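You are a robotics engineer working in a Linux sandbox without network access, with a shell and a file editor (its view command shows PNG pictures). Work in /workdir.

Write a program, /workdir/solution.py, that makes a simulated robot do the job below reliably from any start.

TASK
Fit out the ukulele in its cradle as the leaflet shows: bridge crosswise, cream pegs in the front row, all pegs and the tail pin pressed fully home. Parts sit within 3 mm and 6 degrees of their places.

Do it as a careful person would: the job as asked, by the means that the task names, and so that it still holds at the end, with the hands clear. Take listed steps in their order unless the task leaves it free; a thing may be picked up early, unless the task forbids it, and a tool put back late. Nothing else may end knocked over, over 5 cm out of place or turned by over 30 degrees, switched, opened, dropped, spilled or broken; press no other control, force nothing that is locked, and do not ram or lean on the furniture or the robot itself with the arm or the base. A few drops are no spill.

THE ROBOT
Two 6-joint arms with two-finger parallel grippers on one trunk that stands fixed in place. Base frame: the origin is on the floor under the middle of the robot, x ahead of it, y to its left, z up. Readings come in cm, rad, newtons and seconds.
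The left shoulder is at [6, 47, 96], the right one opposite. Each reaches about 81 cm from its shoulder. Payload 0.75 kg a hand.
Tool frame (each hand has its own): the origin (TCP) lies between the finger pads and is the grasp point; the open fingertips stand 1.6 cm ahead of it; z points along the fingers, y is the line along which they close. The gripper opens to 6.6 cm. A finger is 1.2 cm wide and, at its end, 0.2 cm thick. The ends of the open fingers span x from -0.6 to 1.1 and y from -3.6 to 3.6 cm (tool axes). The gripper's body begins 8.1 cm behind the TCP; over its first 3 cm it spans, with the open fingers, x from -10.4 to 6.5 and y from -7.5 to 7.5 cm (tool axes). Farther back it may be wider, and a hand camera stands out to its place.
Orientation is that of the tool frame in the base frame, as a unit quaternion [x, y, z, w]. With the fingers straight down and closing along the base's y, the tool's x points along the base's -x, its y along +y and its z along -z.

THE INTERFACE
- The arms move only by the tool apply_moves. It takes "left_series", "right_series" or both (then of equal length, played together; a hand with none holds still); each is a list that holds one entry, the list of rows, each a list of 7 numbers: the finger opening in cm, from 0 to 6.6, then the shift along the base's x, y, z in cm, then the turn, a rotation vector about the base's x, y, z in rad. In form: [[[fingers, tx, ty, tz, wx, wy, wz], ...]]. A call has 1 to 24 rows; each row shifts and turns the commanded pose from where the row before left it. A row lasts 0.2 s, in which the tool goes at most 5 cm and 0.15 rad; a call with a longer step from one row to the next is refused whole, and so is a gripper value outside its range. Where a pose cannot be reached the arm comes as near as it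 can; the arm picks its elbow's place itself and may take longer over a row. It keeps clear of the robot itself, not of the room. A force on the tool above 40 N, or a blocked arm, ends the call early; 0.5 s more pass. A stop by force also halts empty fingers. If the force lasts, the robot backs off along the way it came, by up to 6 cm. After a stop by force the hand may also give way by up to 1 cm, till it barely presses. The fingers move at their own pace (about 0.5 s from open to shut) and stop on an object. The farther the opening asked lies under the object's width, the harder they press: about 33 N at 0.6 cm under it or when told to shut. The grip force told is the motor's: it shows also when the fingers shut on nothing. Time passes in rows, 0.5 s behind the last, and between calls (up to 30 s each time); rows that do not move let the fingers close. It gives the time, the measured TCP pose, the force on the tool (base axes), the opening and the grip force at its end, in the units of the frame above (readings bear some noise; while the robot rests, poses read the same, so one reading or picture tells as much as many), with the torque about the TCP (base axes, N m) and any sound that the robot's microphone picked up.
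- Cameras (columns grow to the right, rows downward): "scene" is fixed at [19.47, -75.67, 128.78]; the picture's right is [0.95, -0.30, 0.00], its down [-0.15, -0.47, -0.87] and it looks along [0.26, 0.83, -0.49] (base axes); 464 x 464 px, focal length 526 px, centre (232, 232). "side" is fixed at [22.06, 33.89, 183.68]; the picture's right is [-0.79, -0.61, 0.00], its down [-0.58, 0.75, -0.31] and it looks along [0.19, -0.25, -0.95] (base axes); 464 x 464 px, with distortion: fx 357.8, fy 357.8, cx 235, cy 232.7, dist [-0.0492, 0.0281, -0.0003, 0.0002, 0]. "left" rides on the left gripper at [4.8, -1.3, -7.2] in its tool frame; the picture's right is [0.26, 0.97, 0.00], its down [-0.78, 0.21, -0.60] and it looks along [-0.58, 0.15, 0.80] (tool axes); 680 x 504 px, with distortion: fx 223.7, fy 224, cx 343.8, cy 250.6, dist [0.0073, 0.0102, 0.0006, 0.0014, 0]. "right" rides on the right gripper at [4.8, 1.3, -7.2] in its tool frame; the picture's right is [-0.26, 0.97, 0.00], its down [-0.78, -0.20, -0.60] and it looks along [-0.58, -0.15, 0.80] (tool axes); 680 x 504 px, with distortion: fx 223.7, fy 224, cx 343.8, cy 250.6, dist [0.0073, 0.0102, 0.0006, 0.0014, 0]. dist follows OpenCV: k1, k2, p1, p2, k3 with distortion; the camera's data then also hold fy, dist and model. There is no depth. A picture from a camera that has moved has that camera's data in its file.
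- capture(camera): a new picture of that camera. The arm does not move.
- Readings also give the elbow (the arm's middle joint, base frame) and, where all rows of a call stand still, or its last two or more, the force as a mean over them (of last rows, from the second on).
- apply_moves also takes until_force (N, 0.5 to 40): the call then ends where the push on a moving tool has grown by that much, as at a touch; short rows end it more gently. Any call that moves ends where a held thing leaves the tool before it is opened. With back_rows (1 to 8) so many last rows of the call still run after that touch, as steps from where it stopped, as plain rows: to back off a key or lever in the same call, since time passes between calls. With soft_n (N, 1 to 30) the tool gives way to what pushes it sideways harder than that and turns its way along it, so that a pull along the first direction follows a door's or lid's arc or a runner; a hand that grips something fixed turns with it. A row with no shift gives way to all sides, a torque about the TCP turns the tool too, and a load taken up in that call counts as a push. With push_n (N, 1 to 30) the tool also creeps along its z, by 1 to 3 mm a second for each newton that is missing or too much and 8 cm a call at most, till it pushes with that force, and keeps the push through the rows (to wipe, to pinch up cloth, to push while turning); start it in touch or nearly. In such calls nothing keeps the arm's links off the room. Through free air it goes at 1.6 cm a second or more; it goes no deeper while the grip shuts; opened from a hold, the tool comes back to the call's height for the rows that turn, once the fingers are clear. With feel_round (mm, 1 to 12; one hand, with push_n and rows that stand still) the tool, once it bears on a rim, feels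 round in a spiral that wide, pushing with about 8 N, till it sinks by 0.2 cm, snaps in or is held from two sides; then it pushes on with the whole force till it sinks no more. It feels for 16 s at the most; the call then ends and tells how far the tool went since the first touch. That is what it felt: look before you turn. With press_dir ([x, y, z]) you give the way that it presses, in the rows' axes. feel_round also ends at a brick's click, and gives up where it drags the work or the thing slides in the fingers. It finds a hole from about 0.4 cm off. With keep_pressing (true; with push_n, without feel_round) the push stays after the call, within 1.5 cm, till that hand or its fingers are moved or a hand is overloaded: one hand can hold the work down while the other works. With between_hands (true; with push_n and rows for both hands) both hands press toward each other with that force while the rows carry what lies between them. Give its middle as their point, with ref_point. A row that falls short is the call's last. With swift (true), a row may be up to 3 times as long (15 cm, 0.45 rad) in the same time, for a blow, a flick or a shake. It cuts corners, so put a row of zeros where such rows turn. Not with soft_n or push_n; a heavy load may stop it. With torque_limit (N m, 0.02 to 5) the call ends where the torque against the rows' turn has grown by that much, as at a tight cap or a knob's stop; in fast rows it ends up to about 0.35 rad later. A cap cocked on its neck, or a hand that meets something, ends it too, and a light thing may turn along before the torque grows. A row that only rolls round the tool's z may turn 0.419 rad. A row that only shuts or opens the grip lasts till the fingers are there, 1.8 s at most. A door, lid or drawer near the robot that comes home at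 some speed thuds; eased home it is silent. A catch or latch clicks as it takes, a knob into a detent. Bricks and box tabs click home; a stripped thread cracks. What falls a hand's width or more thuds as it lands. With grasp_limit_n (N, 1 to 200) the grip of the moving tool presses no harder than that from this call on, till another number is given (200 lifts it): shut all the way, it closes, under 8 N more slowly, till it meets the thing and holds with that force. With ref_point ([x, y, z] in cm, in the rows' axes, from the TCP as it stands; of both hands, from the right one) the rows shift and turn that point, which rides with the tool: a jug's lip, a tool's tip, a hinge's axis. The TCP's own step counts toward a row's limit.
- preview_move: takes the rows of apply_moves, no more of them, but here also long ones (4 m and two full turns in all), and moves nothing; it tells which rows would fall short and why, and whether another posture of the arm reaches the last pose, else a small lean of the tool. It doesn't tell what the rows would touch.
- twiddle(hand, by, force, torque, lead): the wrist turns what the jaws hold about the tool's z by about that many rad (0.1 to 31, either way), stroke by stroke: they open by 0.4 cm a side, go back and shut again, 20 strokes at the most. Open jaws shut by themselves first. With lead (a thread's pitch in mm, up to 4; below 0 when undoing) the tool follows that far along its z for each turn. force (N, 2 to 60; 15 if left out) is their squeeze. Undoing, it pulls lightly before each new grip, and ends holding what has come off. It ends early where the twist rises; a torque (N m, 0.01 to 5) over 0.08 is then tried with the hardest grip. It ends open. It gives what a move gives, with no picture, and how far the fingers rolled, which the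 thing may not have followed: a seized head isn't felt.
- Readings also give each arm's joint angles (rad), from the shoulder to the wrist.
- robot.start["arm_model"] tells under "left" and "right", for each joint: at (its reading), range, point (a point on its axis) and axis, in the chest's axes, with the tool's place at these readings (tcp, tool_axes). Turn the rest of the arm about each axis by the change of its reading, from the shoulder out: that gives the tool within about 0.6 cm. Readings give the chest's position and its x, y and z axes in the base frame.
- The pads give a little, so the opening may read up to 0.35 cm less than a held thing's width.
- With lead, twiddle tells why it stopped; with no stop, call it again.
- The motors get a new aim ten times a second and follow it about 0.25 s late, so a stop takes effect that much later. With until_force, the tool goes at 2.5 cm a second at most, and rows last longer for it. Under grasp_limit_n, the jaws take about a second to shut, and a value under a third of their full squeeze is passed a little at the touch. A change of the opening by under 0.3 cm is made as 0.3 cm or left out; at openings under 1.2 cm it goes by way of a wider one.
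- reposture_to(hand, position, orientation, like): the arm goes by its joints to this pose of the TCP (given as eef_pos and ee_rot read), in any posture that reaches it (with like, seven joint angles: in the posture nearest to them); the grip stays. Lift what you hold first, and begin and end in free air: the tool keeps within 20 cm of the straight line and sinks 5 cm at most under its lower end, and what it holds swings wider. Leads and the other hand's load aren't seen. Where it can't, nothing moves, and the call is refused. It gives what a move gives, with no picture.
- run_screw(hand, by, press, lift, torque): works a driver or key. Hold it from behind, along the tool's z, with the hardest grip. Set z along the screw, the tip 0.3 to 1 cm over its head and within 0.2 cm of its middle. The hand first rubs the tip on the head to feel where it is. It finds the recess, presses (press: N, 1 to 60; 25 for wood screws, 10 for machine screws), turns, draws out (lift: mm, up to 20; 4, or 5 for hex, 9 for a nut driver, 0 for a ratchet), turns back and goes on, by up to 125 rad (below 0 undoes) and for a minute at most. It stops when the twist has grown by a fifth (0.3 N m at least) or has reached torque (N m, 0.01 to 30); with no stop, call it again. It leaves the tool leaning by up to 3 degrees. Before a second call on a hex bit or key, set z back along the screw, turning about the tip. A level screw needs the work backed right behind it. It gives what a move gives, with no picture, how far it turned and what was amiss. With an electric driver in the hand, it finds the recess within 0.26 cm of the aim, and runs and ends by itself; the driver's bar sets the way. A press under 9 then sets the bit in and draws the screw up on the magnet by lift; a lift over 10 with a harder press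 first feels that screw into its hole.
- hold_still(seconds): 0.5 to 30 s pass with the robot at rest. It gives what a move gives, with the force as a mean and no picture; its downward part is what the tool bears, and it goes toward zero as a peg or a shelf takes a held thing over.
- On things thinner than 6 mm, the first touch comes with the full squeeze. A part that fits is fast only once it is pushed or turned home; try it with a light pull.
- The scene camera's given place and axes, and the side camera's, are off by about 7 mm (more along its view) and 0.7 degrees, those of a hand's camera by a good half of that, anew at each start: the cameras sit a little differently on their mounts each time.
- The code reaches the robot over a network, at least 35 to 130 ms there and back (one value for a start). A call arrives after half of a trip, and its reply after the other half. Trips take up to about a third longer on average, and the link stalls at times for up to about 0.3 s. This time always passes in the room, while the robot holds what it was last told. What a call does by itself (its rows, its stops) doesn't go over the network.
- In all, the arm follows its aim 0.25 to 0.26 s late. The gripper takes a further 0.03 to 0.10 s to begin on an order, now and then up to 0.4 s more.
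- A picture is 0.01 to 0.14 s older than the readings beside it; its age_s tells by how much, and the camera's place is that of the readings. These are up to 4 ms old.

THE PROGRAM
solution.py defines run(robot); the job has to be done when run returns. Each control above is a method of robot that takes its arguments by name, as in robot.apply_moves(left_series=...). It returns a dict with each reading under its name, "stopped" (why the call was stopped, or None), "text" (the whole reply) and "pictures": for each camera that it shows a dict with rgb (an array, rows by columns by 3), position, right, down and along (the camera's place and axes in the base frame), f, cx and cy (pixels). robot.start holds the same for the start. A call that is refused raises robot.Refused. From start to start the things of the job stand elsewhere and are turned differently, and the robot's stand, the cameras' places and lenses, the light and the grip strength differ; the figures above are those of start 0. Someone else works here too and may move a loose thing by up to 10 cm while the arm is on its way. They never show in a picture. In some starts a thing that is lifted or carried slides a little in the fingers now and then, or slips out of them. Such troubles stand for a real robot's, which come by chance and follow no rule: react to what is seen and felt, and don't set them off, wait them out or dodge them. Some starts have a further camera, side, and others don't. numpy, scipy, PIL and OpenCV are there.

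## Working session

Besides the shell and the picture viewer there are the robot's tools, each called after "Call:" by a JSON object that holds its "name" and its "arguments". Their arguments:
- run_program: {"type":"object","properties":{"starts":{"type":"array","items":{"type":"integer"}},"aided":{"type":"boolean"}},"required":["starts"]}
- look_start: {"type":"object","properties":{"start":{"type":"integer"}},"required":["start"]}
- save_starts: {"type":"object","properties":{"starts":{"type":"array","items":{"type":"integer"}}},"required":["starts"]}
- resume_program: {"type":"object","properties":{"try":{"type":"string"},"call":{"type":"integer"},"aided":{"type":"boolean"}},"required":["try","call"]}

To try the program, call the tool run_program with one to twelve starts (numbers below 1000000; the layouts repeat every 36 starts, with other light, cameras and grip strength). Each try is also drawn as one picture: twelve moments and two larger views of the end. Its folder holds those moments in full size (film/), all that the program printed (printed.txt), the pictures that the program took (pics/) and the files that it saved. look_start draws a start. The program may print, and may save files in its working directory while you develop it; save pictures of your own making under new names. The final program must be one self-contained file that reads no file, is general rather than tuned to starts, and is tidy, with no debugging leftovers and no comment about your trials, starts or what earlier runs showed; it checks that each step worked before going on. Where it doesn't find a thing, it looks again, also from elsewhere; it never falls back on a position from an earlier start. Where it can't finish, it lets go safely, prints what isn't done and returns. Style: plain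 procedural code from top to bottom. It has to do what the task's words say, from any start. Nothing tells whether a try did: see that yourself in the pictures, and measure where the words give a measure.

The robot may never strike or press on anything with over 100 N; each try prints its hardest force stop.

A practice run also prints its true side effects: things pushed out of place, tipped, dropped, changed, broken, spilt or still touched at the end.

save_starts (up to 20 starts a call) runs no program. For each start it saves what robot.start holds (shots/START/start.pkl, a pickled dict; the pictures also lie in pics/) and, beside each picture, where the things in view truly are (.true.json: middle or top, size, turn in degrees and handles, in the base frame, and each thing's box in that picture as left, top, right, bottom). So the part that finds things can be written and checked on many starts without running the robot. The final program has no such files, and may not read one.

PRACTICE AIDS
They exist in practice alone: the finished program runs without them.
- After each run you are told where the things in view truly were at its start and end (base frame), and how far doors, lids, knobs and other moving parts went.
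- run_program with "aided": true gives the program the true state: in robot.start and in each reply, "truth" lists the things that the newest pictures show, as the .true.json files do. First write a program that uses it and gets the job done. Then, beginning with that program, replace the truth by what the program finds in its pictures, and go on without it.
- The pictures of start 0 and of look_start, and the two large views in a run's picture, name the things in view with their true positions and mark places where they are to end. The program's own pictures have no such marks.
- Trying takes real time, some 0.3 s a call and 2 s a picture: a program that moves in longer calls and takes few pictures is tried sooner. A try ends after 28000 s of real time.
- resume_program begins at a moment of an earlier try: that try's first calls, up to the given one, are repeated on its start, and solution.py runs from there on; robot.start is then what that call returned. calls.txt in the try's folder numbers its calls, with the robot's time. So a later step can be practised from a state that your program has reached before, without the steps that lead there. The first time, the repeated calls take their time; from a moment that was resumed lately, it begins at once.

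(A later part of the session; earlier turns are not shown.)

```bash
cd /workdir; cat src/40_scene*; cat src/70_survey*; cat src/80_job*
```

```text
# ---------------------------------------------------------------- where things are, and how well that is known
# Each thing (the table and the hands too) has a pose on what carries it. One covariance spans them all.

TABLE_HEIGHT = 74.0
# By how much a thing's height (cm) and its turns about x and y (degrees) may differ from those of a way it can lie.
LEVEL, TUMBLED, LEANING = (0.02, 0.2, 0.2), (0.15, 5, 20), (0.5, 16, 16)
MAP_CORNER, MAP_SIZE, MAP_STEP = np.array([15.0, -75.0]), (425, 750), 0.2


def add_thing(world, name, **facts):
    count = len(world["cov"])
    world["cov"] = np.pad(world["cov"], (0, 6))
    world["things"][name] = dict(name=name, slot=slice(count, count + 6), on=None, local=None, **facts)
    return world["things"][name]


def place_of(thing):
    return thing["local"] if thing["on"] is None else place_of(thing["on"]) @ thing["local"]


def known(thing):
    return thing["local"] is not None and (thing["on"] is None or known(thing["on"]))


def carrier_axes(thing):
    return np.kron(np.eye(2), np.eye(3) if thing["on"] is None else place_of(thing["on"])[:3, :3])


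def loosen(world, thing, cov):
    axes = carrier_axes(thing)
    world["cov"][thing["slot"], thing["slot"]] += axes.T @ cov @ axes


def put(world, thing, T, cov, on=None):
    thing.update(on=on, local=T if on is None else inv(place_of(on)) @ T)
    world["cov"][thing["slot"], :] = world["cov"][:, thing["slot"]] = 0
    loosen(world, thing, cov)


def sway(world, thing, point):
    """How a point that rides with the thing is twisted by errors in all the poses."""
    rates = np.zeros((6, len(world["cov"])))
    while thing is not None:
        arm = np.eye(6)
        arm[:3, 3:] = -skew(point - place_of(thing)[:3, 3])
        rates[:, thing["slot"]] = arm @ carrier_axes(thing)
        thing = thing["on"]
    return rates


def around_it(world, *but):
    return [(t["form"], place_of(t)) for t in world["things"].values() if "form" in t and known(t) and not any(t is b for b in but)]


def in_the_way(world, view, thing):
    return around_it(world, thing) + [(view["fingers"], place_of(view["arm"]))]


def doubt_of(world, view, thing):
    point = place_of(thing)[:3, 3]
    rates = sway(world, thing, point) - sway(world, view["arm"], point)
    return rates, rates @ world["cov"] @ rates.T + spread(0.005, 0.02)


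def sighting(world, view, thing, slack=0, start=None):
    return fit(view, thing["form"], place_of(thing), doubt_of(world, view, thing)[1] + slack, in_the_way(world, view, thing), start)


def locate(world, view, thing, least=0.5, slack=None, start=None, loose=None):
    """Fits a thing where it is expected, or within a slack (its own, or that of what is loose) if it fits much better there.
    If it is found, corrects its pose, the hand's, and all that hangs on them."""
    if not known(thing):
        return False
    found, loose = sighting(world, view, thing, start=start), loose or thing
    if slack is not None and found["share"] < 0.8:
        moved = sighting(world, view, thing, lever(slack, place_of(thing)[:3, 3] - place_of(loose)[:3, 3]))
        if merit(moved) > 1.35 * merit(found) and moved["share"] > least:
            loosen(world, loose, slack)
            found = moved
    if found["share"] < least - 0.1 * (found["count"] > 150) or found["count"] < 12:
        return False
    rates, cov = doubt_of(world, view, thing)
    seen = inv(view["pose"]) @ found["pose"]
    gain = world["cov"] @ rates.T @ np.linalg.inv(cov)
    world["cov"] -= gain @ (cov - found["cov"]) @ gain.T
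    for _ in range(3):
        step = gain @ twist_to(place_of(thing), view["pose"] @ seen)
        for other in filter(known, world["things"].values()):
            other["local"] = twisted(other["local"], step[other["slot"]])
        view["pose"] = place_of(view["arm"]) @ view["arm"]["mount"]
    return True


def cells(points):
    return np.clip(np.round((points[..., :2] - MAP_CORNER) / MAP_STEP).astype(int), 0, np.array(MAP_SIZE) - 1)


def cell_points(stride=1):
    return np.stack(np.meshgrid(*(np.arange(0, n, stride) for n in MAP_SIZE), indexing="ij"), -1) * MAP_STEP + MAP_CORNER


def height_map(world, *but):
    """The height of the table and of what stands on it, seen from above."""
    heights, points = np.full(MAP_SIZE, place_of(world["things"]["table"])[2, 3], np.float32), cell_points()
    placed, ukulele = around_it(world, *but), world["things"]["ukulele"]
    for form, T in placed + ([(leaflet_shape(), place_of(ukulele))] if known(ukulele) else []):
        for piece in form["solids"]:
            corners = cells(carry(T, piece["points"]))
            (x0, y0), (x1, y1) = corners.min(0), corners.max(0) + 1
            normals = piece["planes"][:, :3] @ T[:3, :3].T
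            normals[np.abs(normals[:, 2]) < 1e-6, 2] = 1e-6
            z = -(points[x0:x1, y0:y1] @ normals[:, :2].T + piece["planes"][:, 3] - normals @ T[:3, 3]) / normals[:, 2]
            top, bottom = z[..., normals[:, 2] > 0].min(-1), z[..., normals[:, 2] < 0].max(-1)
            heights[x0:x1, y0:y1] = np.maximum(heights[x0:x1, y0:y1], np.where(top > bottom, top, 0))
    return heights


def under(grid, points):
    where = cells(points)
    return grid[where[..., 0], where[..., 1]]


def corners_of(form):
    return np.vstack([piece["points"] for piece in form["solids"]])


def lying(thing, degrees):
    """The thing turned about x and set down, with the middle of its first piece over the origin."""
    T = spin("x", degrees)
    middle = carry(T, thing["form"]["solids"][0]["middle"])
    return shifted(T, [-middle[0], -middle[1], thing.get("raised", 0) - carry(T, corners_of(thing["form"]))[:, 2].min()])


def probes_of(form, T):
    """Points on top of a shape with their paints, and points just outside it at its foot and at its top."""
    corners, dice = carry(T, corners_of(form)), np.random.default_rng(0)
    gap = 0.5 + 0.03 * np.ptp(corners[:, :2], axis=0).max()
    points = dice.uniform(corners[:, :2].min(0) - gap, corners[:, :2].max(0) + gap, (900, 2))
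    above = pose([0, 0, 500], about(0, np.pi))
    depth, paints = cast(np.c_[points * [1, -1] / 500, np.ones(len(points))], pieces_of(dict(pose=above), [(form, T)]))
    on = np.isfinite(depth)
    away = np.linalg.norm(points[:, None] - points[on], axis=-1).min(1)
    ring = points[(away > 0.6 * gap) & (away < 1.2 * gap)][:40]
    rows = np.concatenate([np.flatnonzero(on & (paints == paint))[:40] for paint in np.unique(paints[on])])
    return np.c_[points, 500 - depth][rows], paints[rows], [at_height(ring, z) for z in (corners[:, 2].min(), corners[:, 2].max())]


def ground_in(view, others):
    """Where the picture shows the table, or other things that are known to stand there."""
    covered = np.zeros(view["rgb"].shape[:2], np.float32)
    for piece, T in pieces_of(view, others):
        points = carry(T, piece["points"])
        if points[:, 2].min() > 0.5:
            cv2.fillConvexPoly(covered, cv2.convexHull(to_pixels(view, flatten(points)).clip(-2000, 2000).astype(np.int32)), 0.7)
    return np.maximum(paint_map(view, PAINT["table"]), covered)


def guesses(world, view, thing, heights):
    """Poses at which the picture has the thing's paints and the ground round them, the likeliest few for each way it can lie."""
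    others, best = in_the_way(world, view, thing), []
    first = thing["form"]["solids"][0]
    size = np.ptp(corners_of(thing["form"])[:, :2], axis=0).max()
    spots = cell_points(2 + int(size / 12)).reshape(-1, 2)
    spots = np.c_[spots, under(heights, spots)]
    spots = spots[spots[:, 2] < heights.min() + (7 if "hand" in thing else 1)]
    ground, bare = ground_in(view, others), paint_map(view, PAINT["table"])
    for tip, period in thing["lies"][:None if world["begun"] else 1]:
        base, paint = lying(thing, tip), thing["form"]["solids"][-1 if tip else 0]["paint"]
        shows = cv2.dilate(paint_map(view, paint, 1.5), np.ones((9, 9))) * (1 - bare) > 0.3
        middles = spots + carry(base, first["middle"])
        pixels, ahead = project(view, middles), carry(inv(view["pose"]), middles)
        rows = np.flatnonzero(in_frame(view, pixels) & (ahead[:, 2] > 3) & (np.linalg.norm(ahead, axis=1) < np.minimum(45 + size, 3 * (view["pose"][2, 3] - middles[:, 2]))))
        rows = rows[shows[tuple(pixels[rows].round().astype(int).T[::-1])]]
        depth, cover = cast(ahead[rows] / ahead[rows, 2:], pieces_of(view, others))
        rows = rows[depth > ahead[rows, 2] + np.where(cover == paint, 5, 0)][:30000]
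        if not len(rows):
            continue
        clear = lookup(ground, project(view, spots[rows, None] + at_height(circle(min(size / 2 + 1, 8), n=12), 0))).mean(1)
        rows = np.random.default_rng(0).permutation(rows[clear >= min(0.5, clear.max() - 0.2)])[:1200]
        (inner, paints, outer), found, most = probes_of(thing["form"], base), [], len(best) + 5
        for yaw in np.arange(-period / 2, period / 2, np.clip(300 / size, 5, 20)):
            R = spin("z", yaw)
            inside = project(view, spots[rows, None] + carry(R, inner))
            outside = [project(view, spots[rows, None] + carry(R, ring)) for ring in outer]
            score = sum(lookup(paint_map(view, p), inside[:, paints == p], cv2.BORDER_CONSTANT).sum(1) for p in set(paints)) / len(paints)
            score += np.maximum(*(lookup(ground, ring) for ring in outside)).mean(1) - lookup(bare, inside).mean(1)
            found += [(score[k], shifted(R @ base, spots[rows[k]])) for k in np.argsort(-score)[:12]]
        for score, T in sorted(found, key=lambda pair: -pair[0]):
            apart = (twist_to(T, other) for other in best)
            if score > 0.8 and len(best) < most and all(np.linalg.norm(d[:3]) > 1 + size / 25 or np.linalg.norm(d[3:]) > 0.7 for d in apart):
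                best.append(T)
    return best


def worth(thing, found):
    """The share of a thing's edges that were found, marked down if they are few for its size."""
    return found["share"] * min(found["count"] / max(30, 5 * np.ptp(corners_of(thing["form"]), axis=0).max()), 1)


def standing_out(view, form, T):
    """By how much more the picture has a shape's paints just inside its outline than outside it. Naught if the fingers hide much of it."""
    s, whole = (edge_samples(view, [(shape(form["solids"]), T)], others) for others in ([(view["fingers"], place_of(view["arm"]))], ()))
    if len(s["pixels"]) <= 0.6 * len(whole["pixels"]):
        return 0.0
    sides = np.array([s["pixels"] + gap * s["outward"] for gap in (-2, 5)])
    inside, outside = sum(lookup(paint_map(view, p), sides[:, s["inside"] == p]).sum(1) for p in set(s["inside"]))
    return (inside - outside) / len(s["pixels"])


def search(world, view, thing, least=0.65):
    """Looks for a thing anywhere in the picture: resting flat or in its seat, or, if that fits much worse, leaning or on its head."""
    table, best = world["things"]["table"], None
    heights = height_map(world, thing, *(part for part in world["parts"] if np.ptp(corners_of(part["form"])) < 6))
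    rough, tried = 0.4 + np.ptp(corners_of(thing["form"])) / 40, guesses(world, view, thing, heights)
    if "hand" in thing:
        tried += list(twins(thing, place_of(thing["host"]) @ thing["seat"])[:4])
    for leaning in (False, True)[:1 + ("hand" in thing)]:
        for T in tried if least < 0.9 else ():
            slant = LEANING if leaning else thing.get("slant", TUMBLED if 45 < lean(T) < 135 and is_round(thing) else LEVEL)
            camera = sway(world, table, T[:3, 3]) - sway(world, view["arm"], T[:3, 3])
            cov = spread([rough, rough, slant[0]], [*slant[1:], 10], about(2, heading(T) * DEG)) + camera @ world["cov"] @ camera.T
            found = fit(view, thing["form"], T, cov, in_the_way(world, view, thing), tries=1)
            if 0.35 < found["share"] < 0.75:
                found = fit(view, thing["form"], T, cov, in_the_way(world, view, thing))
            middle = carry(found["pose"], thing["form"]["solids"][0]["middle"])
            score = worth(thing, found) - 0.25 * (lean(T) > 135) - max(0.5 - standing_out(view, thing["form"], found["pose"]), 0)
            if score > least and under(heights, middle) < max(middle[2], under(heights, T[:3, 3]) + 0.1):
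                best, least = (T, found["pose"], slant), score
        least += 0.12
    return best is not None and settle_on(world, view, thing, *best)


def settle_on(world, view, thing, guess, seen, slant):
    """Enters a thing that rests on its support like the guess and shows in the picture at the pose seen."""
    T = twisted(guess, twist_to(guess, seen) * [1, 1, 0, 0, 0, 1])
    put(world, thing, T, spread([5, 5, slant[0]], [*slant[1:], 30], about(2, heading(T) * DEG)), world["things"]["table"])
    return locate(world, view, thing, start=seen)


def in_plain_view(world, view, thing):
    shown = [len(edge_samples(view, [(thing["form"], place_of(thing))], others, 2.5)["pixels"]) for others in (in_the_way(world, view, thing), ())]
    return shown[0] > max(30, 0.6 * shown[1]) and in_frame(view, project(view, place_of(thing)[:3, 3]), 25)


def vacated(view, thing):
    """Whether the picture shows the bare table where the thing should be."""
    middles = carry(place_of(thing), [piece["middle"] for piece in thing["form"]["solids"]])
    return lookup(paint_map(view, PAINT["table"], 1.5), project(view, middles)[None]).mean() > 0.5


def review(world, view, thing):
    """Checks a thing's place against the picture, and searches the picture for it if it is unknown or not where it was."""
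    there = worth(thing, sighting(world, view, thing)) if known(thing) else 0
    if there < 0.7 and (not known(thing) or in_plain_view(world, view, thing)):
        if search(world, view, thing, max(0.65, there + 0.12)):
            return True
        if there < 0.5 and known(thing) and vacated(view, thing):
            thing["local"] = None
    return locate(world, view, thing)


# ---------------------------------------------------------------- finding the things

# Places (x, y, z, tilt) from which a hand's camera takes in the table.
STATIONS = {"left": [(48, 10, 98, 15), (42, 5, 96, 0), (44, 36, 98, 0), (52, 36, 98, 25), (34, 28, 96, 0)],
            "right": [(48, -10, 98, 15), (42, -5, 96, 0), (44, -36, 98, 0), (52, -30, 98, 20), (34, -24, 96, 0)]}
PARKED = {"left": (36, 46, 102, 0), "right": (36, -46, 102, 0)}


def park(world, arm):
    if not arm.get("parked"):
        travel(world, arm, pointing(arm, *PARKED[arm["name"]]))
        arm["parked"] = True


def call_up(world, arm):
    """Gives an arm the table to itself."""
    for other in world["arms"]:
        if other is not arm:
            park(world, other)
    if arm.get("parked"):
        arm.update(parked=False, astray=True)


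def stock(world, view, holder):
    """Enters what stands in a holder, which is turned whichever way round the picture bears out. A part that was taken out may lie elsewhere."""
    parts = [part for part in world["parts"] if part.get("kept", [None])[0] is holder and not known(part)]
    fingers = [(view["fingers"], place_of(view["arm"]))]
    ways = [holder["local"] @ spin("z", degrees) for degrees in (0, 180)]
    shares = np.array([[fit(view, part["form"], place_of(holder["on"]) @ way @ part["kept"][1], spread(0.2, 1), fingers, tries=1)["share"]
                        for part in parts] for way in ways])
    best = shares.sum(1).argmax()
    if shares[best].sum() > 0.3 * len(parts) + 0.25:
        holder.update(local=ways[best], stocked=True)
        for part, share in zip(parts, shares[best]):
            if share > 0.6 or "hand" not in part:
                put(world, part, place_of(holder) @ part["kept"][1], lever(spread([0.04, 0.04, 0.02], [1.5, 1.5, 5]), -1.3 * UP), holder)
        for part, share in zip(parts, shares[best]):
            if "hand" in part:
                search(world, view, part, max(0.65, share + 0.1))


def unstock(world, holder):
    holder.update(stocked=False, local=None)
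    for part in world["parts"]:
        if part["on"] is holder:
            part.update(on=None, local=None)


def take_stock(world, view):
    """Checks or finds all that stands free on the table."""
    for thing in world["things"].values():
        if "form" not in thing or "done" in thing or thing.get("stocked") or thing["name"] == "ukulele" and view["arm"]["placed"]:
            continue
        if thing["name"] in ("rack", "block"):
            if search(world, view, thing):
                stock(world, view, thing)
        elif "kept" not in thing or "hand" in thing and thing["on"] is not thing["kept"][0]:
            review(world, view, thing)


def survey(world, enough, jitter=0.0):
    """Looks over the table from one station after another till there is enough."""
    for arm in world["arms"]:
        for k, (x, y, z, tilt) in enumerate(STATIONS[arm["name"]]):
            if enough(arm, k):
                break
            call_up(world, arm)
            travel(world, arm, pointing(arm, x + jitter, y + 2 * jitter, z - abs(jitter), tilt))
            take_stock(world, look(world, arm))


def set_up(robot):
    """The world before anything is seen: the table, the hands, and the parts with their seats, in the leaflet's order."""
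    world = dict(robot=robot, things={}, cov=np.zeros((0, 0)), parts=[], heard="", begun=False)
    put(world, add_thing(world, "table"), pose([50, 0, TABLE_HEIGHT]), spread([0, 0, 0.5], 0))
    world["arms"] = [add_arm(world, hand) for hand in ("left", "right")]
    ukulele, rack, block = (add_thing(world, name, **KINDS[name]) for name in ("ukulele", "rack", "block"))

    def add_part(name, kind, host, place, kept=None):
        part = add_thing(world, name, kind=kind, host=host, seat=pose(place), tried=[], **KINDS[kind])
        if kept:
            part["kept"] = kept[0], pose(kept[1])
        world["parts"].append(part)
        return part

    soundboard = add_part("soundboard", "soundboard", ukulele, (0, 0, -0.6))
    add_part("fretboard", "fretboard", ukulele, (0, -21.15, 0))
    add_part("nut", "nut", ukulele, (0, NUT_SLOT, -0.6))
    add_part("saddle", "saddle", soundboard, (0, 0, 1.2), (block, (0, 3, 0.5)))
    add_part("tail pin", "tail pin", ukulele, (0, TAIL_HOLE, -1.35), (rack, (0, -10, 0.4)))
    for k, (x, y) in enumerate(MEDALLION_PITS):
        add_part(f"medallion {k + 1}", "medallion", ukulele, (x, y, -0.6))
    for colour, x in PEG_ROWS.items():
        for k, y in enumerate(PEG_COLUMNS):
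            add_part(f"{colour} peg {k + 1}", f"{colour} peg", ukulele, (x, y, -1.35), (rack, (2.75 * np.sign(x), 10 - 5 * k, 0.4)))
    return world


# ---------------------------------------------------------------- the job


def missing(world):
    return [thing for thing in world["things"].values() if not known(thing)]


def find(world, part):
    """Looks for a part round where it last was, then over the whole table."""
    for dx, dy, height in ((0, 0, 9), (-4, 7, 12), (-4, -7, 12), (-9, 0, 16), (6, 0, 12)) if "last" in part else ():
        arm, tool = reach_for(world["arms"], np.r_[part["last"][:2] + [dx, dy], TABLE_HEIGHT + 3 + height])
        call_up(world, arm)
        arm["opening"] = WIDE_OPEN
        travel(world, arm, tool)
        take_stock(world, look(world, arm))
        if known(part):
            return True
    for jitter in (0, 3, -3):
        survey(world, lambda arm, k: known(part), jitter)
    return known(part)


def choose_plan(world, part):
    """Straight to the seat, or by way of the table if no one grip will do."""
    plan = plan_transfer(world, part)
    if plan["cost"] > AWKWARD:
        relay = plan_relay(world, part)
        if relay["cost"] + AWKWARD / 2 < plan["cost"]:
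            return relay
    return plan


def carry_out(world, part, plan):
    """One go at a plan, which ends with the hand empty. True if the part was let go in its seat."""
    arm, world["heard"] = plan["arm"], ""
    part["tried"].append(plan["start"] @ plan["grip"])
    picked = pick(world, part, plan)
    if picked and "relay" in plan:
        set_down(world, part, plan["relay"])
    elif picked and install(world, part):
        return True
    if held(part):
        put_aside(world, part)
    if part["on"] is arm:
        if not held(part):
            move(world, arm, shifted(arm["local"], 3 * UP), pace=1.0, free=False)
        part.update(last=place_of(part)[:3, 3], local=None, on=None)
        fingers_to(world, arm, WIDE_OPEN)
    return False


def fit_part(world, part):
    """Takes a part to its seat, and starts anew when it goes astray. A push fit that is in its hole is never drawn out again."""
    for _ in range(12):
        lost = not known(part)
        if lost and not find(world, part):
            return False
        if not (lost and "hand" in part and in_seat(part)):
            plan = choose_plan(world, part)
            if plan["cost"] > HOPELESS:
                return False
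            if not carry_out(world, part, plan):
                continue
        if make_sure(world, part):
            return True
        if part["pushes"] and known(part) and in_seat(part):
            return False
    return False


def run(robot):
    world = set_up(robot)
    for arm in world["arms"]:
        regain(world, arm)
    survey(world, lambda arm, k: k >= 3 and (arm["name"] == "left" or not missing(world)))
    world["begun"] = True
    for part in world["parts"]:
        part["done"] = part["host"].get("done", True) and fit_part(world, part)
    for arm in world["arms"]:
        park(world, arm)
    undone = [part["name"] for part in world["parts"] if not part["done"]]
    print("Not done: " + ", ".join(undone) if undone else "The ukulele is fitted out.")
```

```bash
cd /workdir; cat src/35_things*; cat src/30_vision*
```

```text
# ---------------------------------------------------------------- the things of the job (cm)

# The ukulele's frame: the middle of the sound hole on the top face, y toward the tail.
HALF_BODY = np.array([[1.31, 10.54], [2.92, 10.26], [4.39, 9.63], [5.78, 8.57], [6.83, 7.08], [7.68, 5.47], [8.14, 3.41],
                      [8.33, 1.2], [8.31, -1.02], [7.83, -3.04], [7.08, -5.52], [5.88, -8.11], [5.12, -10.37], [4.55, -12.34],
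                      [3.43, -14.69], [2.36, -16.59], [2.2, -18.0], [2.11, -25.0], [2.11, -31.89], [2.78, -33.09],
                      [3.72, -34.65], [3.85, -37.0], [3.95, -41.0], [3.97, -44.61], [3.45, -45.83], [2.53, -46.48], [1.38, -46.9]])
TOP_HEIGHT = 3.8
TAIL_HOLE, NUT_SLOT, DOWELS = 8.3, -31.85, (-14.5, -27.5)
MEDALLION_PITS = [(2.7, -8.5), (-2.7, -8.5)]
PEG_ROWS, PEG_COLUMNS = {"black": 2.3, "cream": -2.3}, (-35.5, -38.5, -41.5, -44.5)
FINGERTIP = np.array([0.34, 0.0, 1.6])


def mirrored(half):
    return np.r_[half[::-1], half * [-1, 1]]


def ukulele_shape():
    edges = [marks(mirrored(HALF_BODY), -0.1, 4, "orange", "table", 0.3, -1), marks(mirrored(HALF_BODY), -2.5, 4, "orange", "any", 0.1, 1),
             marks(circle(0.43, 0, TAIL_HOLE, 16), 0, 0.85, "ink", "orange"), marks(oblong(3.66, 0.87, 0, NUT_SLOT), 0, 0.85, "ink", "orange", 0.5),
             marks(circle(5.05, n=48), 0, 0.5, "any", "orange", 0.3, -1)]
    for k in range(36):
        angles, radii = (10 * k + np.array([-4.18, 0, 4.18])) * DEG, np.array([5.47, 6.59, 5.47])
        edges.append(marks(np.c_[radii * np.cos(angles), radii * np.sin(angles)], 0, 0.5, "ink", "orange", closed=False))
    edges += [marks(circle(0.435, x, y, 16), 0, 0.85, "ink", "orange") for x in PEG_ROWS.values() for y in PEG_COLUMNS]
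    edges += [marks(circle(1.45, x, y), 0, 1.5, "any", "orange", 0.5, -1) for x, y in MEDALLION_PITS]
    solids = [prism(mirrored(HALF_BODY[a:b]) * [0.97, 1], -2.5, -0.1, "orange", 0) for a, b in ((15, 19), (0, 16), (18, 27))]
    solids += [prism(circle(4.6), -1, -0.09, "ink", 0)] + [lathe([(0.3, 0), (0.3, 0.66), (0.19, 0.9)], "cream", 1, 0, y) for y in DOWELS]
    return shape(solids, edges)


def fingers_shape(width):
    """The two fingers at that opening, in the tool's frame."""
    wedge = np.array([(0.84, 0, 1.6), (-0.165, 0, 1.6), (0.84, 0.18, 1.6), (-0.165, 0.18, 1.6), (1.9, 0.55, -3.75), (1.9, 2.55, -3.75),
                      (-2.69, 0.71, -5.45), (-2.69, 2.85, -5.45), (1.57, 0.7, -5.45), (1.57, 2.5, -5.45)])
    bulge = [(1.8, -3.75), (2.32, -4.27), (2.58, -4.85), (2.45, -5.45), (1.8, -5.85), (1.8, -9), (-2.8, -9), (-2.8, -5.3), (-0.3, -3.8)]
    root = np.array([(x, y, z) for x, z in bulge for y in (0.15 - 0.1 * z, 3.1)])
    return shape([solid(points * [1, side, 1] + [0, side * width / 2, 0], "black", weight)
                  for side in (-1, 1) for points, weight in ((wedge, 1), (root, 0))])


def peg_shape(paint):
    return shape([lathe([(0.3, 0), (0.4, 0.15), (0.4, 1.35)], paint, 0.2), lathe([(0.68, 1.35), (0.68, 1.56)], paint), lathe([(0.36, 1.56), (0.36, 2.39)], paint),
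                  lathe([(0.64, 2.39), (0.8, 2.54), (0.8, 3.62), (0.58, 3.9)], paint)])


def pin_shape():
    return shape([lathe([(0.3, 0), (0.4, 0.15), (0.4, 1.35)], "brass", 0.3), lathe([(0.75, 1.35), (0.75, 1.57)], "brass", 0.6),
                  lathe([(0.45, 1.57), (0.9, 1.96), (0.9, 2.87), (0.6, 3.18)], "brass")],
                 [marks(circle(radius), z, 0.8, "brass", "brass", 0.6, wall) for radius, z, wall in ((0.6, 3.18, 0), (0.9, 2.87, 1), (0.9, 1.96, 1))], 0.82)


def medallion_shape():
    angles = np.arange(7, 18) * np.pi / 6
    petal = np.c_[0.72 + 0.45 * np.cos(angles), 0.26 * np.sin(angles)]
    return shape([prism(circle(0.9), 1.3, 1.401, "petal", 0), lathe([(1.4, 0), (1.4, 1.2), (1.23, 1.4)], "shell", 0.5)],
                 [marks(petal @ about(2, k * np.pi / 3)[:2, :2], 1.4, 0.5, "petal", closed=False) for k in range(6)])


def soundboard_shape():
    return shape([prism(oblong(5.4, 1.8), 0.6, 1.8, "brown", 1.5), prism(circle(5, n=48), 0, 0.6, "wood", 0.7)],
                 [marks(oblong(4.47, 0.48), 1.8, 0.48, "ink", weight=0.5)])


def fretboard_shape():
    holes = [marks(circle(0.345, 0, y, 12), 0.8, 0.69, "any", "brown", 2) for y in (6.65, -6.35)]
    frets = [21.47 - 31.72 * 2 ** (-k / 12) for k in (1, *range(3, 13), 14, 15)]
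    sides = [marks(np.array([[-1.9, y - side * 0.07], [1.9, y - side * 0.07]])[::-side], 0.82, 0.3, "brown", weight=0.3, closed=False)
             for y in frets for side in (-1, 1)]
    return shape([prism(oblong(4.2, 20.4), 0, 0.8, "brown")], holes + sides)


def rack_shape():
    return shape([prism(oblong(9.43, 23.9), 0, 1.75, "wood")])


def block_shape():
    return shape([prism(oblong(6, 10), 0, 1.0, "wood")], [marks(oblong(3.65, 0.9, 0, y), 1.0, 0.9, "any", "wood", 0.2) for y in (-3, 3)])


def leaflet_shape():
    """The room behind the ukulele in which the leaflet leans back."""
    return shape([solid([(x, y, z - TOP_HEIGHT) for x, z in ((10, 0), (24, 27), (45, 27), (45, 0)) for y in (-56, 14)], "any", 0)])


def across(axis, width, heights, drawback=0.0):
    return [(np.array([0, 0, z]), np.eye(3)["xy".index(axis)], width, drawback + 0.3 * k) for k, z in enumerate(heights)]


# What is known of each kind of thing:
#   form, raised     its shape, and how far over the table it rests
#   lies, slant      the ways it can lie (turn about x, and the turn about z after which it looks the same), and how unevenly
#   pinches          where to take it (point, closing direction, width, drawback)
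#   alike            the step between turns that fit its seat alike
#   foot, depth      the points that go into its seat, and how deep
#   slotted          whether that seat is a slot, on whose end it may ride
#   lookout          from where to look at the seat before the part hides it
#   cants, lead      by how many degrees to dip its far side along x and y, and how far short of the seat to land it
#   bearing          how far below to aim while it bears on the rim
#   entry, home      from what depth on it is caught, and how near the bottom it counts as home
#   pushes, presses  the forces (and rockings) with which to push it in from the grip, and those with which to press it from above
LOOSE_FIT = dict(depth=0.6, bearing=0.1, entry=0.06, home=0.27, slotted=False, pushes=(), presses=(6, 10))
PUSH_FIT = dict(lies=[(0, 15), (83, 360), (180, 15)], alike=15, foot=at_height(circle(0.3, n=8), 0), depth=1.35, cants=[(0, 0)], lead=(0, 0),
                bearing=0.5, entry=0.2, home=-np.inf, slotted=False, pushes=((7, ()), (14, (-1.2, 1.0))), presses=(19, 22, 25, 22, 25, 28, 22, 25, 28, 30))
KINDS = {
    "ukulele": dict(form=ukulele_shape(), lies=[(0, 360)], raised=TOP_HEIGHT - 2.5),
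    "rack": dict(form=rack_shape(), lies=[(0, 180)]),
    "block": dict(form=block_shape(), lies=[(0, 180)]),
    "soundboard": dict(LOOSE_FIT, form=soundboard_shape(), lies=[(0, 180)], alike=180, foot=at_height(circle(5), 0), cants=[(1.8, 1.8)], lead=(0.25, 0.25),
                       pinches=across("y", 1.8, [1.1]) + across("x", 5.4, [1.1], 2.0)),
    "fretboard": dict(LOOSE_FIT, form=fretboard_shape(), lies=[(0, 180)], alike=360, raised=0.4, slant=(0.4, 3, 10), lookout=(-4.5, 0, 0),
                      foot=np.array([[0, 6.65, 0], [0, -6.35, 0]]), depth=0.9, cants=[(0, 0), (-5, 0), (-10, 0)], lead=(0.03, 0.03), bearing=0.4, entry=0.19,
                      pinches=[(np.array([0, y, 0.4]), np.eye(3)[0], 4.2, (y / 6) ** 2) for y in range(-8, 9, 2)]),
    "nut": dict(LOOSE_FIT, form=shape([prism(oblong(3.6, 0.8), 0, 1.8, "ebony")]), lies=[(0, 180), (90, 180)], alike=180,
                foot=at_height(oblong(3.6, 0.8), 0), cants=[(4, 4)], lead=(0.4, 0.13), slotted=True,
                pinches=across("y", 0.8, [1.1, 1.35, 1.55]) + across("x", 3.6, [1.1, 1.4], 0.6)),
    "saddle": dict(LOOSE_FIT, form=shape([prism(oblong(4.4, 0.4), 0, 1.9, "cream")]), lies=[(0, 180), (90, 180)], alike=180,
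                   foot=at_height(oblong(4.4, 0.4), 0), cants=[(3.5, 6)], lead=(0.4, 0.12), slotted=True,
                   pinches=across("y", 0.4, [1.2]) + across("x", 4.4, [1.2], 0.6)),
    "medallion": dict(LOOSE_FIT, form=medallion_shape(), lies=[(0, 60), (90, 360), (180, 15)], alike=15, foot=at_height(circle(1.4), 0), cants=[(6, 6)], lead=(0.25, 0.25),
                      pinches=across("x", 2.8, [0.85])),
    "tail pin": dict(PUSH_FIT, form=pin_shape(), pinches=across("x", 1.8, [2.2])),
    "cream peg": dict(PUSH_FIT, form=peg_shape("cream"), pinches=across("x", 1.6, [2.75])),
    "black peg": dict(PUSH_FIT, form=peg_shape("ebony"), pinches=across("x", 1.6, [2.75])),
}


def is_round(part):
    return part["alike"] <= 15


# ---------------------------------------------------------------- fitting shapes to pictures

GAMMA = 2.2
BLOOM = 0.3
SHAPE_ERROR = 0.03


def read_picture(picture):
    """A picture brought to even exposure, with the colour of the table in it and the camera's lens."""
    rgb = picture["rgb"].astype(np.float32)
    few = rgb[::4, ::4].reshape(-1, 3)
    log = np.log(few + 2)
    green = (2 * log[:, 1] - log[:, 0] - log[:, 2] > 0.25) & (log[:, 1] > log[:, 0] + 0.03) & (few[:, 1] > 0.35 * np.percentile(few[:, 1], 80))
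    table = np.median(few[green], axis=0) if green.mean() > 0.01 else np.array([0.83, 1, 0.76]) * 0.8 * np.percentile(few[:, 1], 80)
    gain = 120 / max(table[1], 5)
    return dict(rgb=rgb * np.float32(gain), table=np.log(table * gain + 6).astype(np.float32), maps={},
                dist=np.array(picture.get("dist", np.zeros(5)), float), focal=np.array([picture["f"], picture.get("fy", picture["f"])]),
                centre=np.array([picture["cx"], picture["cy"]]) - 0.5)


def to_pixels(view, flat):
    """Pixels of points given on the plane one unit ahead of the camera."""
    k1, k2, p1, p2, _ = view["dist"]
    x, y = np.clip(flat[..., 0], -4, 4), np.clip(flat[..., 1], -4, 4)
    r2 = x * x + y * y
    gain = 1 + k1 * r2 + k2 * r2 * r2
    bent = np.stack([x * gain + 2 * p1 * x * y + p2 * (r2 + 2 * x * x), y * gain + p1 * (r2 + 2 * y * y) + 2 * p2 * x * y], -1)
    return bent * view["focal"] + view["centre"]


def from_pixels(view, pixels):
    flat = (np.asarray(pixels, float) - view["centre"]) / view["focal"]
    for _ in range(12):
        flat = flat + 0.8 * (pixels - to_pixels(view, flat)) / view["focal"]
    return np.concatenate([flat, np.ones(flat.shape[:-1] + (1,))], -1)


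def flatten(points):
    return points[..., :2] / np.maximum(points[..., 2:], 0.3)


def project(view, points):
    return to_pixels(view, flatten(carry(inv(view["pose"]), points)))


def in_frame(view, pixels, margin=3):
    height, width = view["rgb"].shape[:2]
    return ((pixels >= margin) & (pixels <= [width - 1 - margin, height - 1 - margin])).all(-1)


def lookup(image, pixels, border=cv2.BORDER_REPLICATE):
    return cv2.remap(image, pixels.astype(np.float32), None, cv2.INTER_LINEAR, borderMode=border)


def hues(view, rgb):
    log = np.log(np.maximum(rgb, 0) + 6) - view["table"]
    return np.stack([log[..., 0] - log[..., 1], log[..., 2] - log[..., 1], log[..., 1]], -1)


def likeness(hue, boxes):
    excess = [np.maximum(np.maximum(boxes[..., k, :, 0] - hue, hue - boxes[..., k, :, 1]), 0) / PAINT_SOFT for k in (0, 1)]
    return np.exp(-0.5 * np.minimum(*(np.einsum("...i,...i", e, e) for e in excess)))


def paint_map(view, paint, blur=0):
    maps = view["maps"]
    if "hue" not in maps:
        maps["hue"] = hues(view, cv2.GaussianBlur(view["rgb"], (0, 0), 0.7))
    if (paint, blur) not in maps:
        maps[paint, blur] = (cv2.GaussianBlur(paint_map(view, paint), (0, 0), blur) if blur
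                             else likeness(maps["hue"], PAINT_BOX[paint]))
    return maps[paint, blur]


def cast(rays, pieces, own=None):
    """Depth and paint of what rays from the camera meet first. Pieces are (solid, its pose in the camera's frame)."""
    depth, paint = np.full(len(rays), np.inf), np.full(len(rays), PAINT["any"])
    directions = unit(rays)
    for k, (piece, T) in enumerate(pieces):
        middle = carry(T, piece["middle"])
        far = np.linalg.norm(middle)
        near = directions @ middle > (np.sqrt(far ** 2 - piece["radius"] ** 2) if far > piece["radius"] else -far)
        if own is not None:
            near &= own != k
        if not near.any():
            continue
        normals = piece["planes"][:, :3] @ T[:3, :3].T
        offsets = piece["planes"][:, 3] - normals @ T[:3, 3]
        rate = rays[near] @ normals.T
        rate[np.abs(rate) < 1e-9] = 1e-9
        t = -offsets / rate
        enter, leave = np.where(rate < 0, t, 0).max(1), np.where(rate > 0, t, np.inf).min(1)
        hit = (enter < leave) & (enter < depth[near])
        rows = np.flatnonzero(near)[hit]
        depth[rows], paint[rows] = enter[hit], piece["paint"]
    return depth, paint


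def pieces_of(view, placed):
    to_camera = inv(view["pose"])
    return [(piece, to_camera @ T) for form, T in placed for piece in form["solids"]]


def edge_samples(view, placed, others=(), step=3.0, margin=2.0):
    """Points along the edges of the placed shapes that the camera sees past each other and the other shapes."""
    rows, count = [np.zeros((0, 10))], 0
    for form, T in placed:
        C = inv(view["pose"]) @ T
        m = form["marks"]
        a, b = carry(C, m[:, :3]), carry(C, m[:, 3:6])
        wall_seen = (np.cross(b - a, C[:3, 2]) * a).sum(1) < 0
        along, inward = (flatten(a + 0.01 * unit(step)) - flatten(a) for step in (b - a, np.cross(C[:3, 2], b - a)))
        breadth = 100 * view["focal"][0] * m[:, 10] * np.abs((unit(along)[:, ::-1] * inward) @ [1, -1])
        facing = np.clip((-unit(a) @ C[:3, 2] - 0.12) / 0.55, 0, 1)
        keep = (facing > 0.05) & (breadth > 2.4) & ((m[:, 9] == 0) | ((m[:, 9] > 0) == wall_seen))
        rows.append(np.c_[b, a, m[:, 6:8], m[:, 8] * facing ** 2, np.full(len(m), -1)][keep])
        for piece in form["solids"]:
            points = carry(C, piece["points"])
            if piece["weight"] and points[:, 2].min() > 0.5:
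                rim = points[cv2.convexHull(flatten(points).astype(np.float32) * 200, returnPoints=False)[:, 0]]
                rest = np.tile([piece["paint"], PAINT["any"], piece["weight"], count], (len(rim), 1))
                rows.append(np.c_[rim, np.roll(rim, -1, 0), rest])
            count += 1
    rows = np.vstack(rows)
    rows = rows[(rows[:, 2] > 0.5) & (rows[:, 5] > 0.5)]
    ends = to_pixels(view, flatten(rows[:, :6].reshape(-1, 2, 3)))
    lengths = np.minimum(np.linalg.norm(ends[:, 1] - ends[:, 0], axis=1), 900)
    total = np.cumsum(lengths)
    places = np.arange(step / 2, total[-1], step) if len(rows) else np.zeros(0)
    k = np.searchsorted(total, places)
    share = 1 - (total[k] - places) / np.maximum(lengths[k], 1e-9)
    rows = rows[k]
    share = share * rows[:, 2] / (share * rows[:, 2] + (1 - share) * rows[:, 5])
    points = rows[:, :3] + share[:, None] * (rows[:, 3:6] - rows[:, :3])
    flat = flatten(points)
    pixels = to_pixels(view, flat)
    along = unit(to_pixels(view, flatten(points + 1e-3 * unit(rows[:, 3:6] - rows[:, :3]))) - pixels)
    outward = np.c_[along[:, 1], -along[:, 0]]
    keep = in_frame(view, pixels)
    rows, points, flat, pixels, outward = (v[keep] for v in (rows, points, flat, pixels, outward))
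    inside, outside, own = rows[:, 6].astype(int), rows[:, 7].astype(int), rows[:, 9].astype(int)
    pieces, strangers = pieces_of(view, placed), pieces_of(view, others)
    keep = np.ones(len(rows), bool)
    for side in (-1, 1):
        rays = np.c_[flat + side * margin * outward / view["focal"], np.ones(len(flat))]
        (depth, paint), (cover, cover_paint) = cast(rays, pieces, own), cast(rays, strangers)
        keep &= (depth > points[:, 2] - np.where(own < 0, 0.25 + 0.035 * points[:, 2], 0.1)) & (cover > points[:, 2] - 0.1)
    keep &= (own < 0) | (np.where(depth < cover, paint, cover_paint) != inside)
    found = dict(points=carry(view["pose"], points), pixels=pixels, outward=outward, inside=inside, outside=outside, weight=rows[:, 8],
                 error=np.clip(SHAPE_ERROR * view["focal"][0] / points[:, 2], 1, 2))
    return {name: values[keep] for name, values in found.items()}


def pixel_rates(view, points, pivot):
    """How the pixels of points move as their body is twisted about the pivot."""
    base = project(view, points)
    rates = np.stack([(project(view, points + 0.01 * e) - base) / 0.01 for e in np.eye(3)], -1)
    return np.concatenate([rates, -rates @ skew(points - pivot)], -1)


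def find_edges(view, samples, reach):
    """For each sample: how far outward its edge lies in the picture, and how well that edge matches its paints."""
    pixels, outward = samples["pixels"], samples["outward"]
    steps = np.arange(-2 * (reach + 2), 2 * (reach + 2) + 1) / 2
    line = pixels[:, None] + steps[:, None] * outward[:, None]
    along = (outward[:, ::-1] * [1, -1])[:, None]
    profile = sum(lookup(view["rgb"], line + s * along) for s in (-0.8, 0, 0.8)) / 3
    hue = hues(view, profile)
    inner, outer = hue[:, :-8], hue[:, 8:]
    box_in, box_out = PAINT_BOX[samples["inside"]][:, None], PAINT_BOX[samples["outside"]][:, None]
    match = np.where((samples["outside"] == PAINT["any"])[:, None], 1 - 0.7 * likeness(outer, box_in), likeness(outer, box_out))
    match = match * likeness(inner, box_in)
    contrast = profile[:, 8:] - profile[:, :-8]
    slope = ((profile[:, 5:-3] - profile[:, 3:-5]) * unit(contrast)).sum(-1)
    level = profile[:, 4:-4].mean(-1) + 25
    quality = match * np.clip(slope / level / 0.12 - 0.25, 0, 1)
    peak = (slope[:, 1:-1] >= slope[:, :-2]) & (slope[:, 1:-1] > slope[:, 2:])
    offsets = steps[5:-5]
    worth = peak * quality[:, 1:-1] * np.sqrt(np.maximum(slope[:, 1:-1], 0)) * np.exp(-(offsets / reach) ** 2)
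    k, n = worth.argmax(1), np.arange(len(pixels))
    light = (profile[n[:, None], k[:, None] + np.arange(1, 10)] / 120) ** GAMMA
    rise = np.maximum(((light[:, 2:] - light[:, :-2]) * unit(light[:, -1] - light[:, 0])[:, None]).sum(-1), 1e-6) ** 3
    return offsets[k] + rise @ np.arange(-3, 4) / 2 / rise.sum(1), quality[n, k + 1] * peak[n, k]


def sift(view, form, T, cov, others, blurs, dice):
    """The pose within the covariance at which the shape's paints best lie on those of the picture."""
    start, root = T, np.linalg.cholesky(cov)
    mean, scatter = np.zeros(6), 2 * np.eye(6)
    for blur in blurs:
        T = twisted(start, root @ mean)
        s = edge_samples(view, [(form, T)], others, step=max(2.0, blur), margin=1.0)
        if len(s["pixels"]) < 8:
            return T
        thin = slice(None, None, 1 + len(s["pixels"]) // 260)
        s = {name: values[thin] for name, values in s.items()}
        rates = pixel_rates(view, s["points"], T[:3, 3]) @ root
        free = s["outside"] == PAINT["any"]
        centre = mean
        for _ in range(3):
            tries = np.r_[[mean], dice.multivariate_normal(mean, scatter, 500)]
            pixels = s["pixels"] + np.einsum("nij,kj->kni", rates, tries - centre)
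            score = np.zeros(pixels.shape[:2])
            for paint in np.unique(s["inside"]):
                rows, image = s["inside"] == paint, paint_map(view, paint, blur)
                span = (blur + 0.7) * s["outward"][rows]
                score[:, rows] = lookup(image, pixels[:, rows] - span) - lookup(image, pixels[:, rows] + span)
            for paint in np.unique(s["outside"][~free]):
                rows, image = s["outside"] == paint, paint_map(view, paint, blur)
                span = (blur + 0.7) * s["outward"][rows]
                score[:, rows] = (score[:, rows] + lookup(image, pixels[:, rows] + span) - lookup(image, pixels[:, rows] - span)) / 2
            total = (score * in_frame(view, pixels, 0)).mean(1) - 0.002 * (tries ** 2).sum(1)
            best = tries[np.argsort(-total)[:25]]
            mean, scatter = best[:6].mean(0), 0.85 * np.cov(best.T) + 0.2 * scatter
    return twisted(start, root @ mean)


def snap(view, form, expected, cov, others, T):
    """Draws the shape's edges from pose T onto those of the picture, where all of them may lie outward by the bloom (pixels)."""
    prior = np.diag(np.full(7, BLOOM ** -2))
    prior[:6, :6] = np.linalg.inv(cov)
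    for reach in (5, 3, 2):
        s = edge_samples(view, [(form, T)], others, step=2.5)
        if len(s["pixels"]) < 8:
            return dict(pose=expected, cov=cov, share=0.0, count=0)
        offsets, quality = find_edges(view, s, reach)
        rates = np.c_[np.einsum("ni,nij->nj", s["outward"], pixel_rates(view, s["points"], T[:3, 3])), np.ones(len(offsets))]
        offsets, rates = offsets / s["error"], rates / s["error"][:, None]
        gone, twist = np.r_[twist_to(expected, T), 0], np.zeros(7)
        for scale in np.geomspace(0.6 * reach, 0.22 * reach + 0.1, 6):
            weight = 1.5 * quality * s["weight"] / (1 + ((offsets - rates @ twist) / scale) ** 2) ** 2
            information = prior + (rates.T * weight) @ rates
            twist = np.linalg.solve(information, (rates.T * weight) @ offsets - prior @ gone)
        T = twisted(T, twist[:6])
    good = (quality > 0.25) & (np.abs(offsets - rates @ twist) < 1.0)
    return dict(pose=T, cov=np.linalg.inv(information)[:6, :6], share=np.average(good, weights=s["weight"]) / form["showing"], count=int(good.sum()))


def merit(found):
    return found["share"] * found["count"] ** 0.5


def fit(view, form, T, cov, others=(), start=None, tries=3):
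    """Fits a shape that is expected at T, within cov (start: where it is known to show). Gives its pose,
    that pose's covariance, the share of its visible edges that were found, and their number."""
    best = snap(view, form, T, cov, others, T if start is None else start)
    s = edge_samples(view, [(form, T)], others, step=6)
    if start is not None or len(s["pixels"]) < 4:
        return best
    rates = np.einsum("ni,nij->nj", s["outward"], pixel_rates(view, s["points"], T[:3, 3]))
    doubt = np.sqrt(np.einsum("ni,ij,nj", rates, cov, rates) / len(rates))
    blurs = [blur for blur in (16, 10, 6, 3, 1.5) if blur <= max(1.5, min(doubt, 0.3 * np.ptp(s["pixels"], axis=0).max()))]
    dice, rough = np.random.default_rng(0), T
    for _ in range(tries):
        rough = sift(view, form, rough, cov, others, blurs, dice)
        found = snap(view, form, T, cov, others, rough)
        if merit(found) > 1.05 * merit(best):
            best = found
        if best["share"] > 0.75:
            break
    return best
```

```bash
cd /workdir; cat ws.py; cat lv.py | head -50; ls runs/027_start49 | head -20; rm -f v/a.png; python3 lv.py 027_start49 3 4 5 44 full 2>&1 | tail
```

```text
"""rebuilds a world from a saved look"""
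from lv import *
class R: pass
def world_at(run,k,key='after',drop=()):
    D,v=load(run,k); r=R(); r.start=pickle.load(open('/workdir/shots/0/start.pkl','rb')); w=set_up(r); A=D[key]
    arm=w['things'][D['hand']]; table=w['things']['table']; table['local']=D['after']['table']; w['cov'][table['slot'],table['slot']]=spread([0,0,0.05],0)
    arm['mount']=inv(D['after'][D['hand']])@D['cam']; arm['width']=D['width']
    put(w,arm,D['after'][D['hand']],spread(0.15,0.4) if np.abs(D['after'].get('ukulele',np.eye(4))-D['before'].get('ukulele',np.eye(4))).max()>0 else spread(0.4,1.2))
    for n,T in A.items():
        t=w['things'][n]
        if 'form' in t and n not in drop: put(w,t,T,spread(0.05,0.3),table)
    arm['placed']=True; v.update(arm=arm); return w,v,D
def explain(w,v,name):
    t=w['things'][name]; t['local']=None; H=height_map(w,t); table=w['things']['table']; slant=t.get('slant',np.array([0.02,0.2,0.2])); rough=0.4+np.ptp(corners_of(t['form']))/40
    for T in guesses(w,v,t,H):
        cam=sway(w,table,T[:3,3])-sway(w,v['arm'],T[:3,3]); cov=spread([rough,rough,slant[0]],[*slant[1:],10],about(2,heading(T)*DEG))+cam@w['cov']@cam.T
        f=fit(v,t['form'],T,cov,in_the_way(w,v,t),tries=1); print('  guess',T[:3,3].round(1),round(heading(T)),round(lean(T)),'->',f['pose'][:3,3].round(1),round(heading(f['pose'])),'%.2f/%d worth %.2f'%(f['share'],f['count'],worth(t,f)))
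if __name__=='__main__':
    for k in sys.argv[3:]:
        w,v,D=world_at(sys.argv[1],int(k)); print(k); explain(w,v,sys.argv[2])
"""lv.py RUN looks... [r=radius px] [c=thing to centre on] [raw] [full]"""
from eng import *
def load(run,k):
    d=pickle.load(open(glob.glob(f'/workdir/runs/{int(run):03d}_*/look{k:03d}.pkl')[0] if '_' not in str(run) else f'/workdir/runs/{run}/look{k:03d}.pkl','rb'))
    d['picture']['rgb']=cv2.imdecode(d['picture']['rgb'],1); v=read_picture(d['picture']); v['pose']=d['cam']; v['fingers']=fingers_shape(d['width']); return d,v
def kind(n): return n if n in KINDS else n[:-2]
def placed(d,key='after'): return [(KINDS[kind(n)]['form'],T) for n,T in d[key].items() if kind(n) in KINDS]
if __name__=='__main__':
    o=dict(a.split('=') for a in sys.argv[2:] if '=' in a); ims=[]; ks=[int(a) for a in sys.argv[2:] if a.isdigit()]
    for k in ks:
        d,v=load(sys.argv[1],k); A=d['after'][d['hand']]; r=int(o.get('r',45)); sc=1 if 'full' in sys.argv else max(2,int(240/r))
        im=draw(v,[] if 'raw' in sys.argv else placed(d)+[(v['fingers'],A)],sc=sc,gamma=float(o.get('g',0.8)))
        P={**d['before'],**d['after']}[o['c'].replace('_',' ')][:3,3] if 'c' in o else carry(A,[0.6,0,3])
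        ims.append(im[::-1,::-1] if 'full' in sys.argv else cropat(v,im,P,r,sc,int(o.get('s',380))))
    mont(ims,int(o.get('n',3 if 'full' in sys.argv else 5)),'/workdir/v/a.png',0.85 if 'full' in sys.argv else 1,ks)
calls.txt
film
film.png
log.txt
look000.pkl
look001.pkl
look002.pkl
look003.pkl
look004.pkl
look005.pkl
look006.pkl
look007.pkl
look008.pkl
look009.pkl
look010.pkl
look011.pkl
look012.pkl
look013.pkl
look014.pkl
look015.pkl
```

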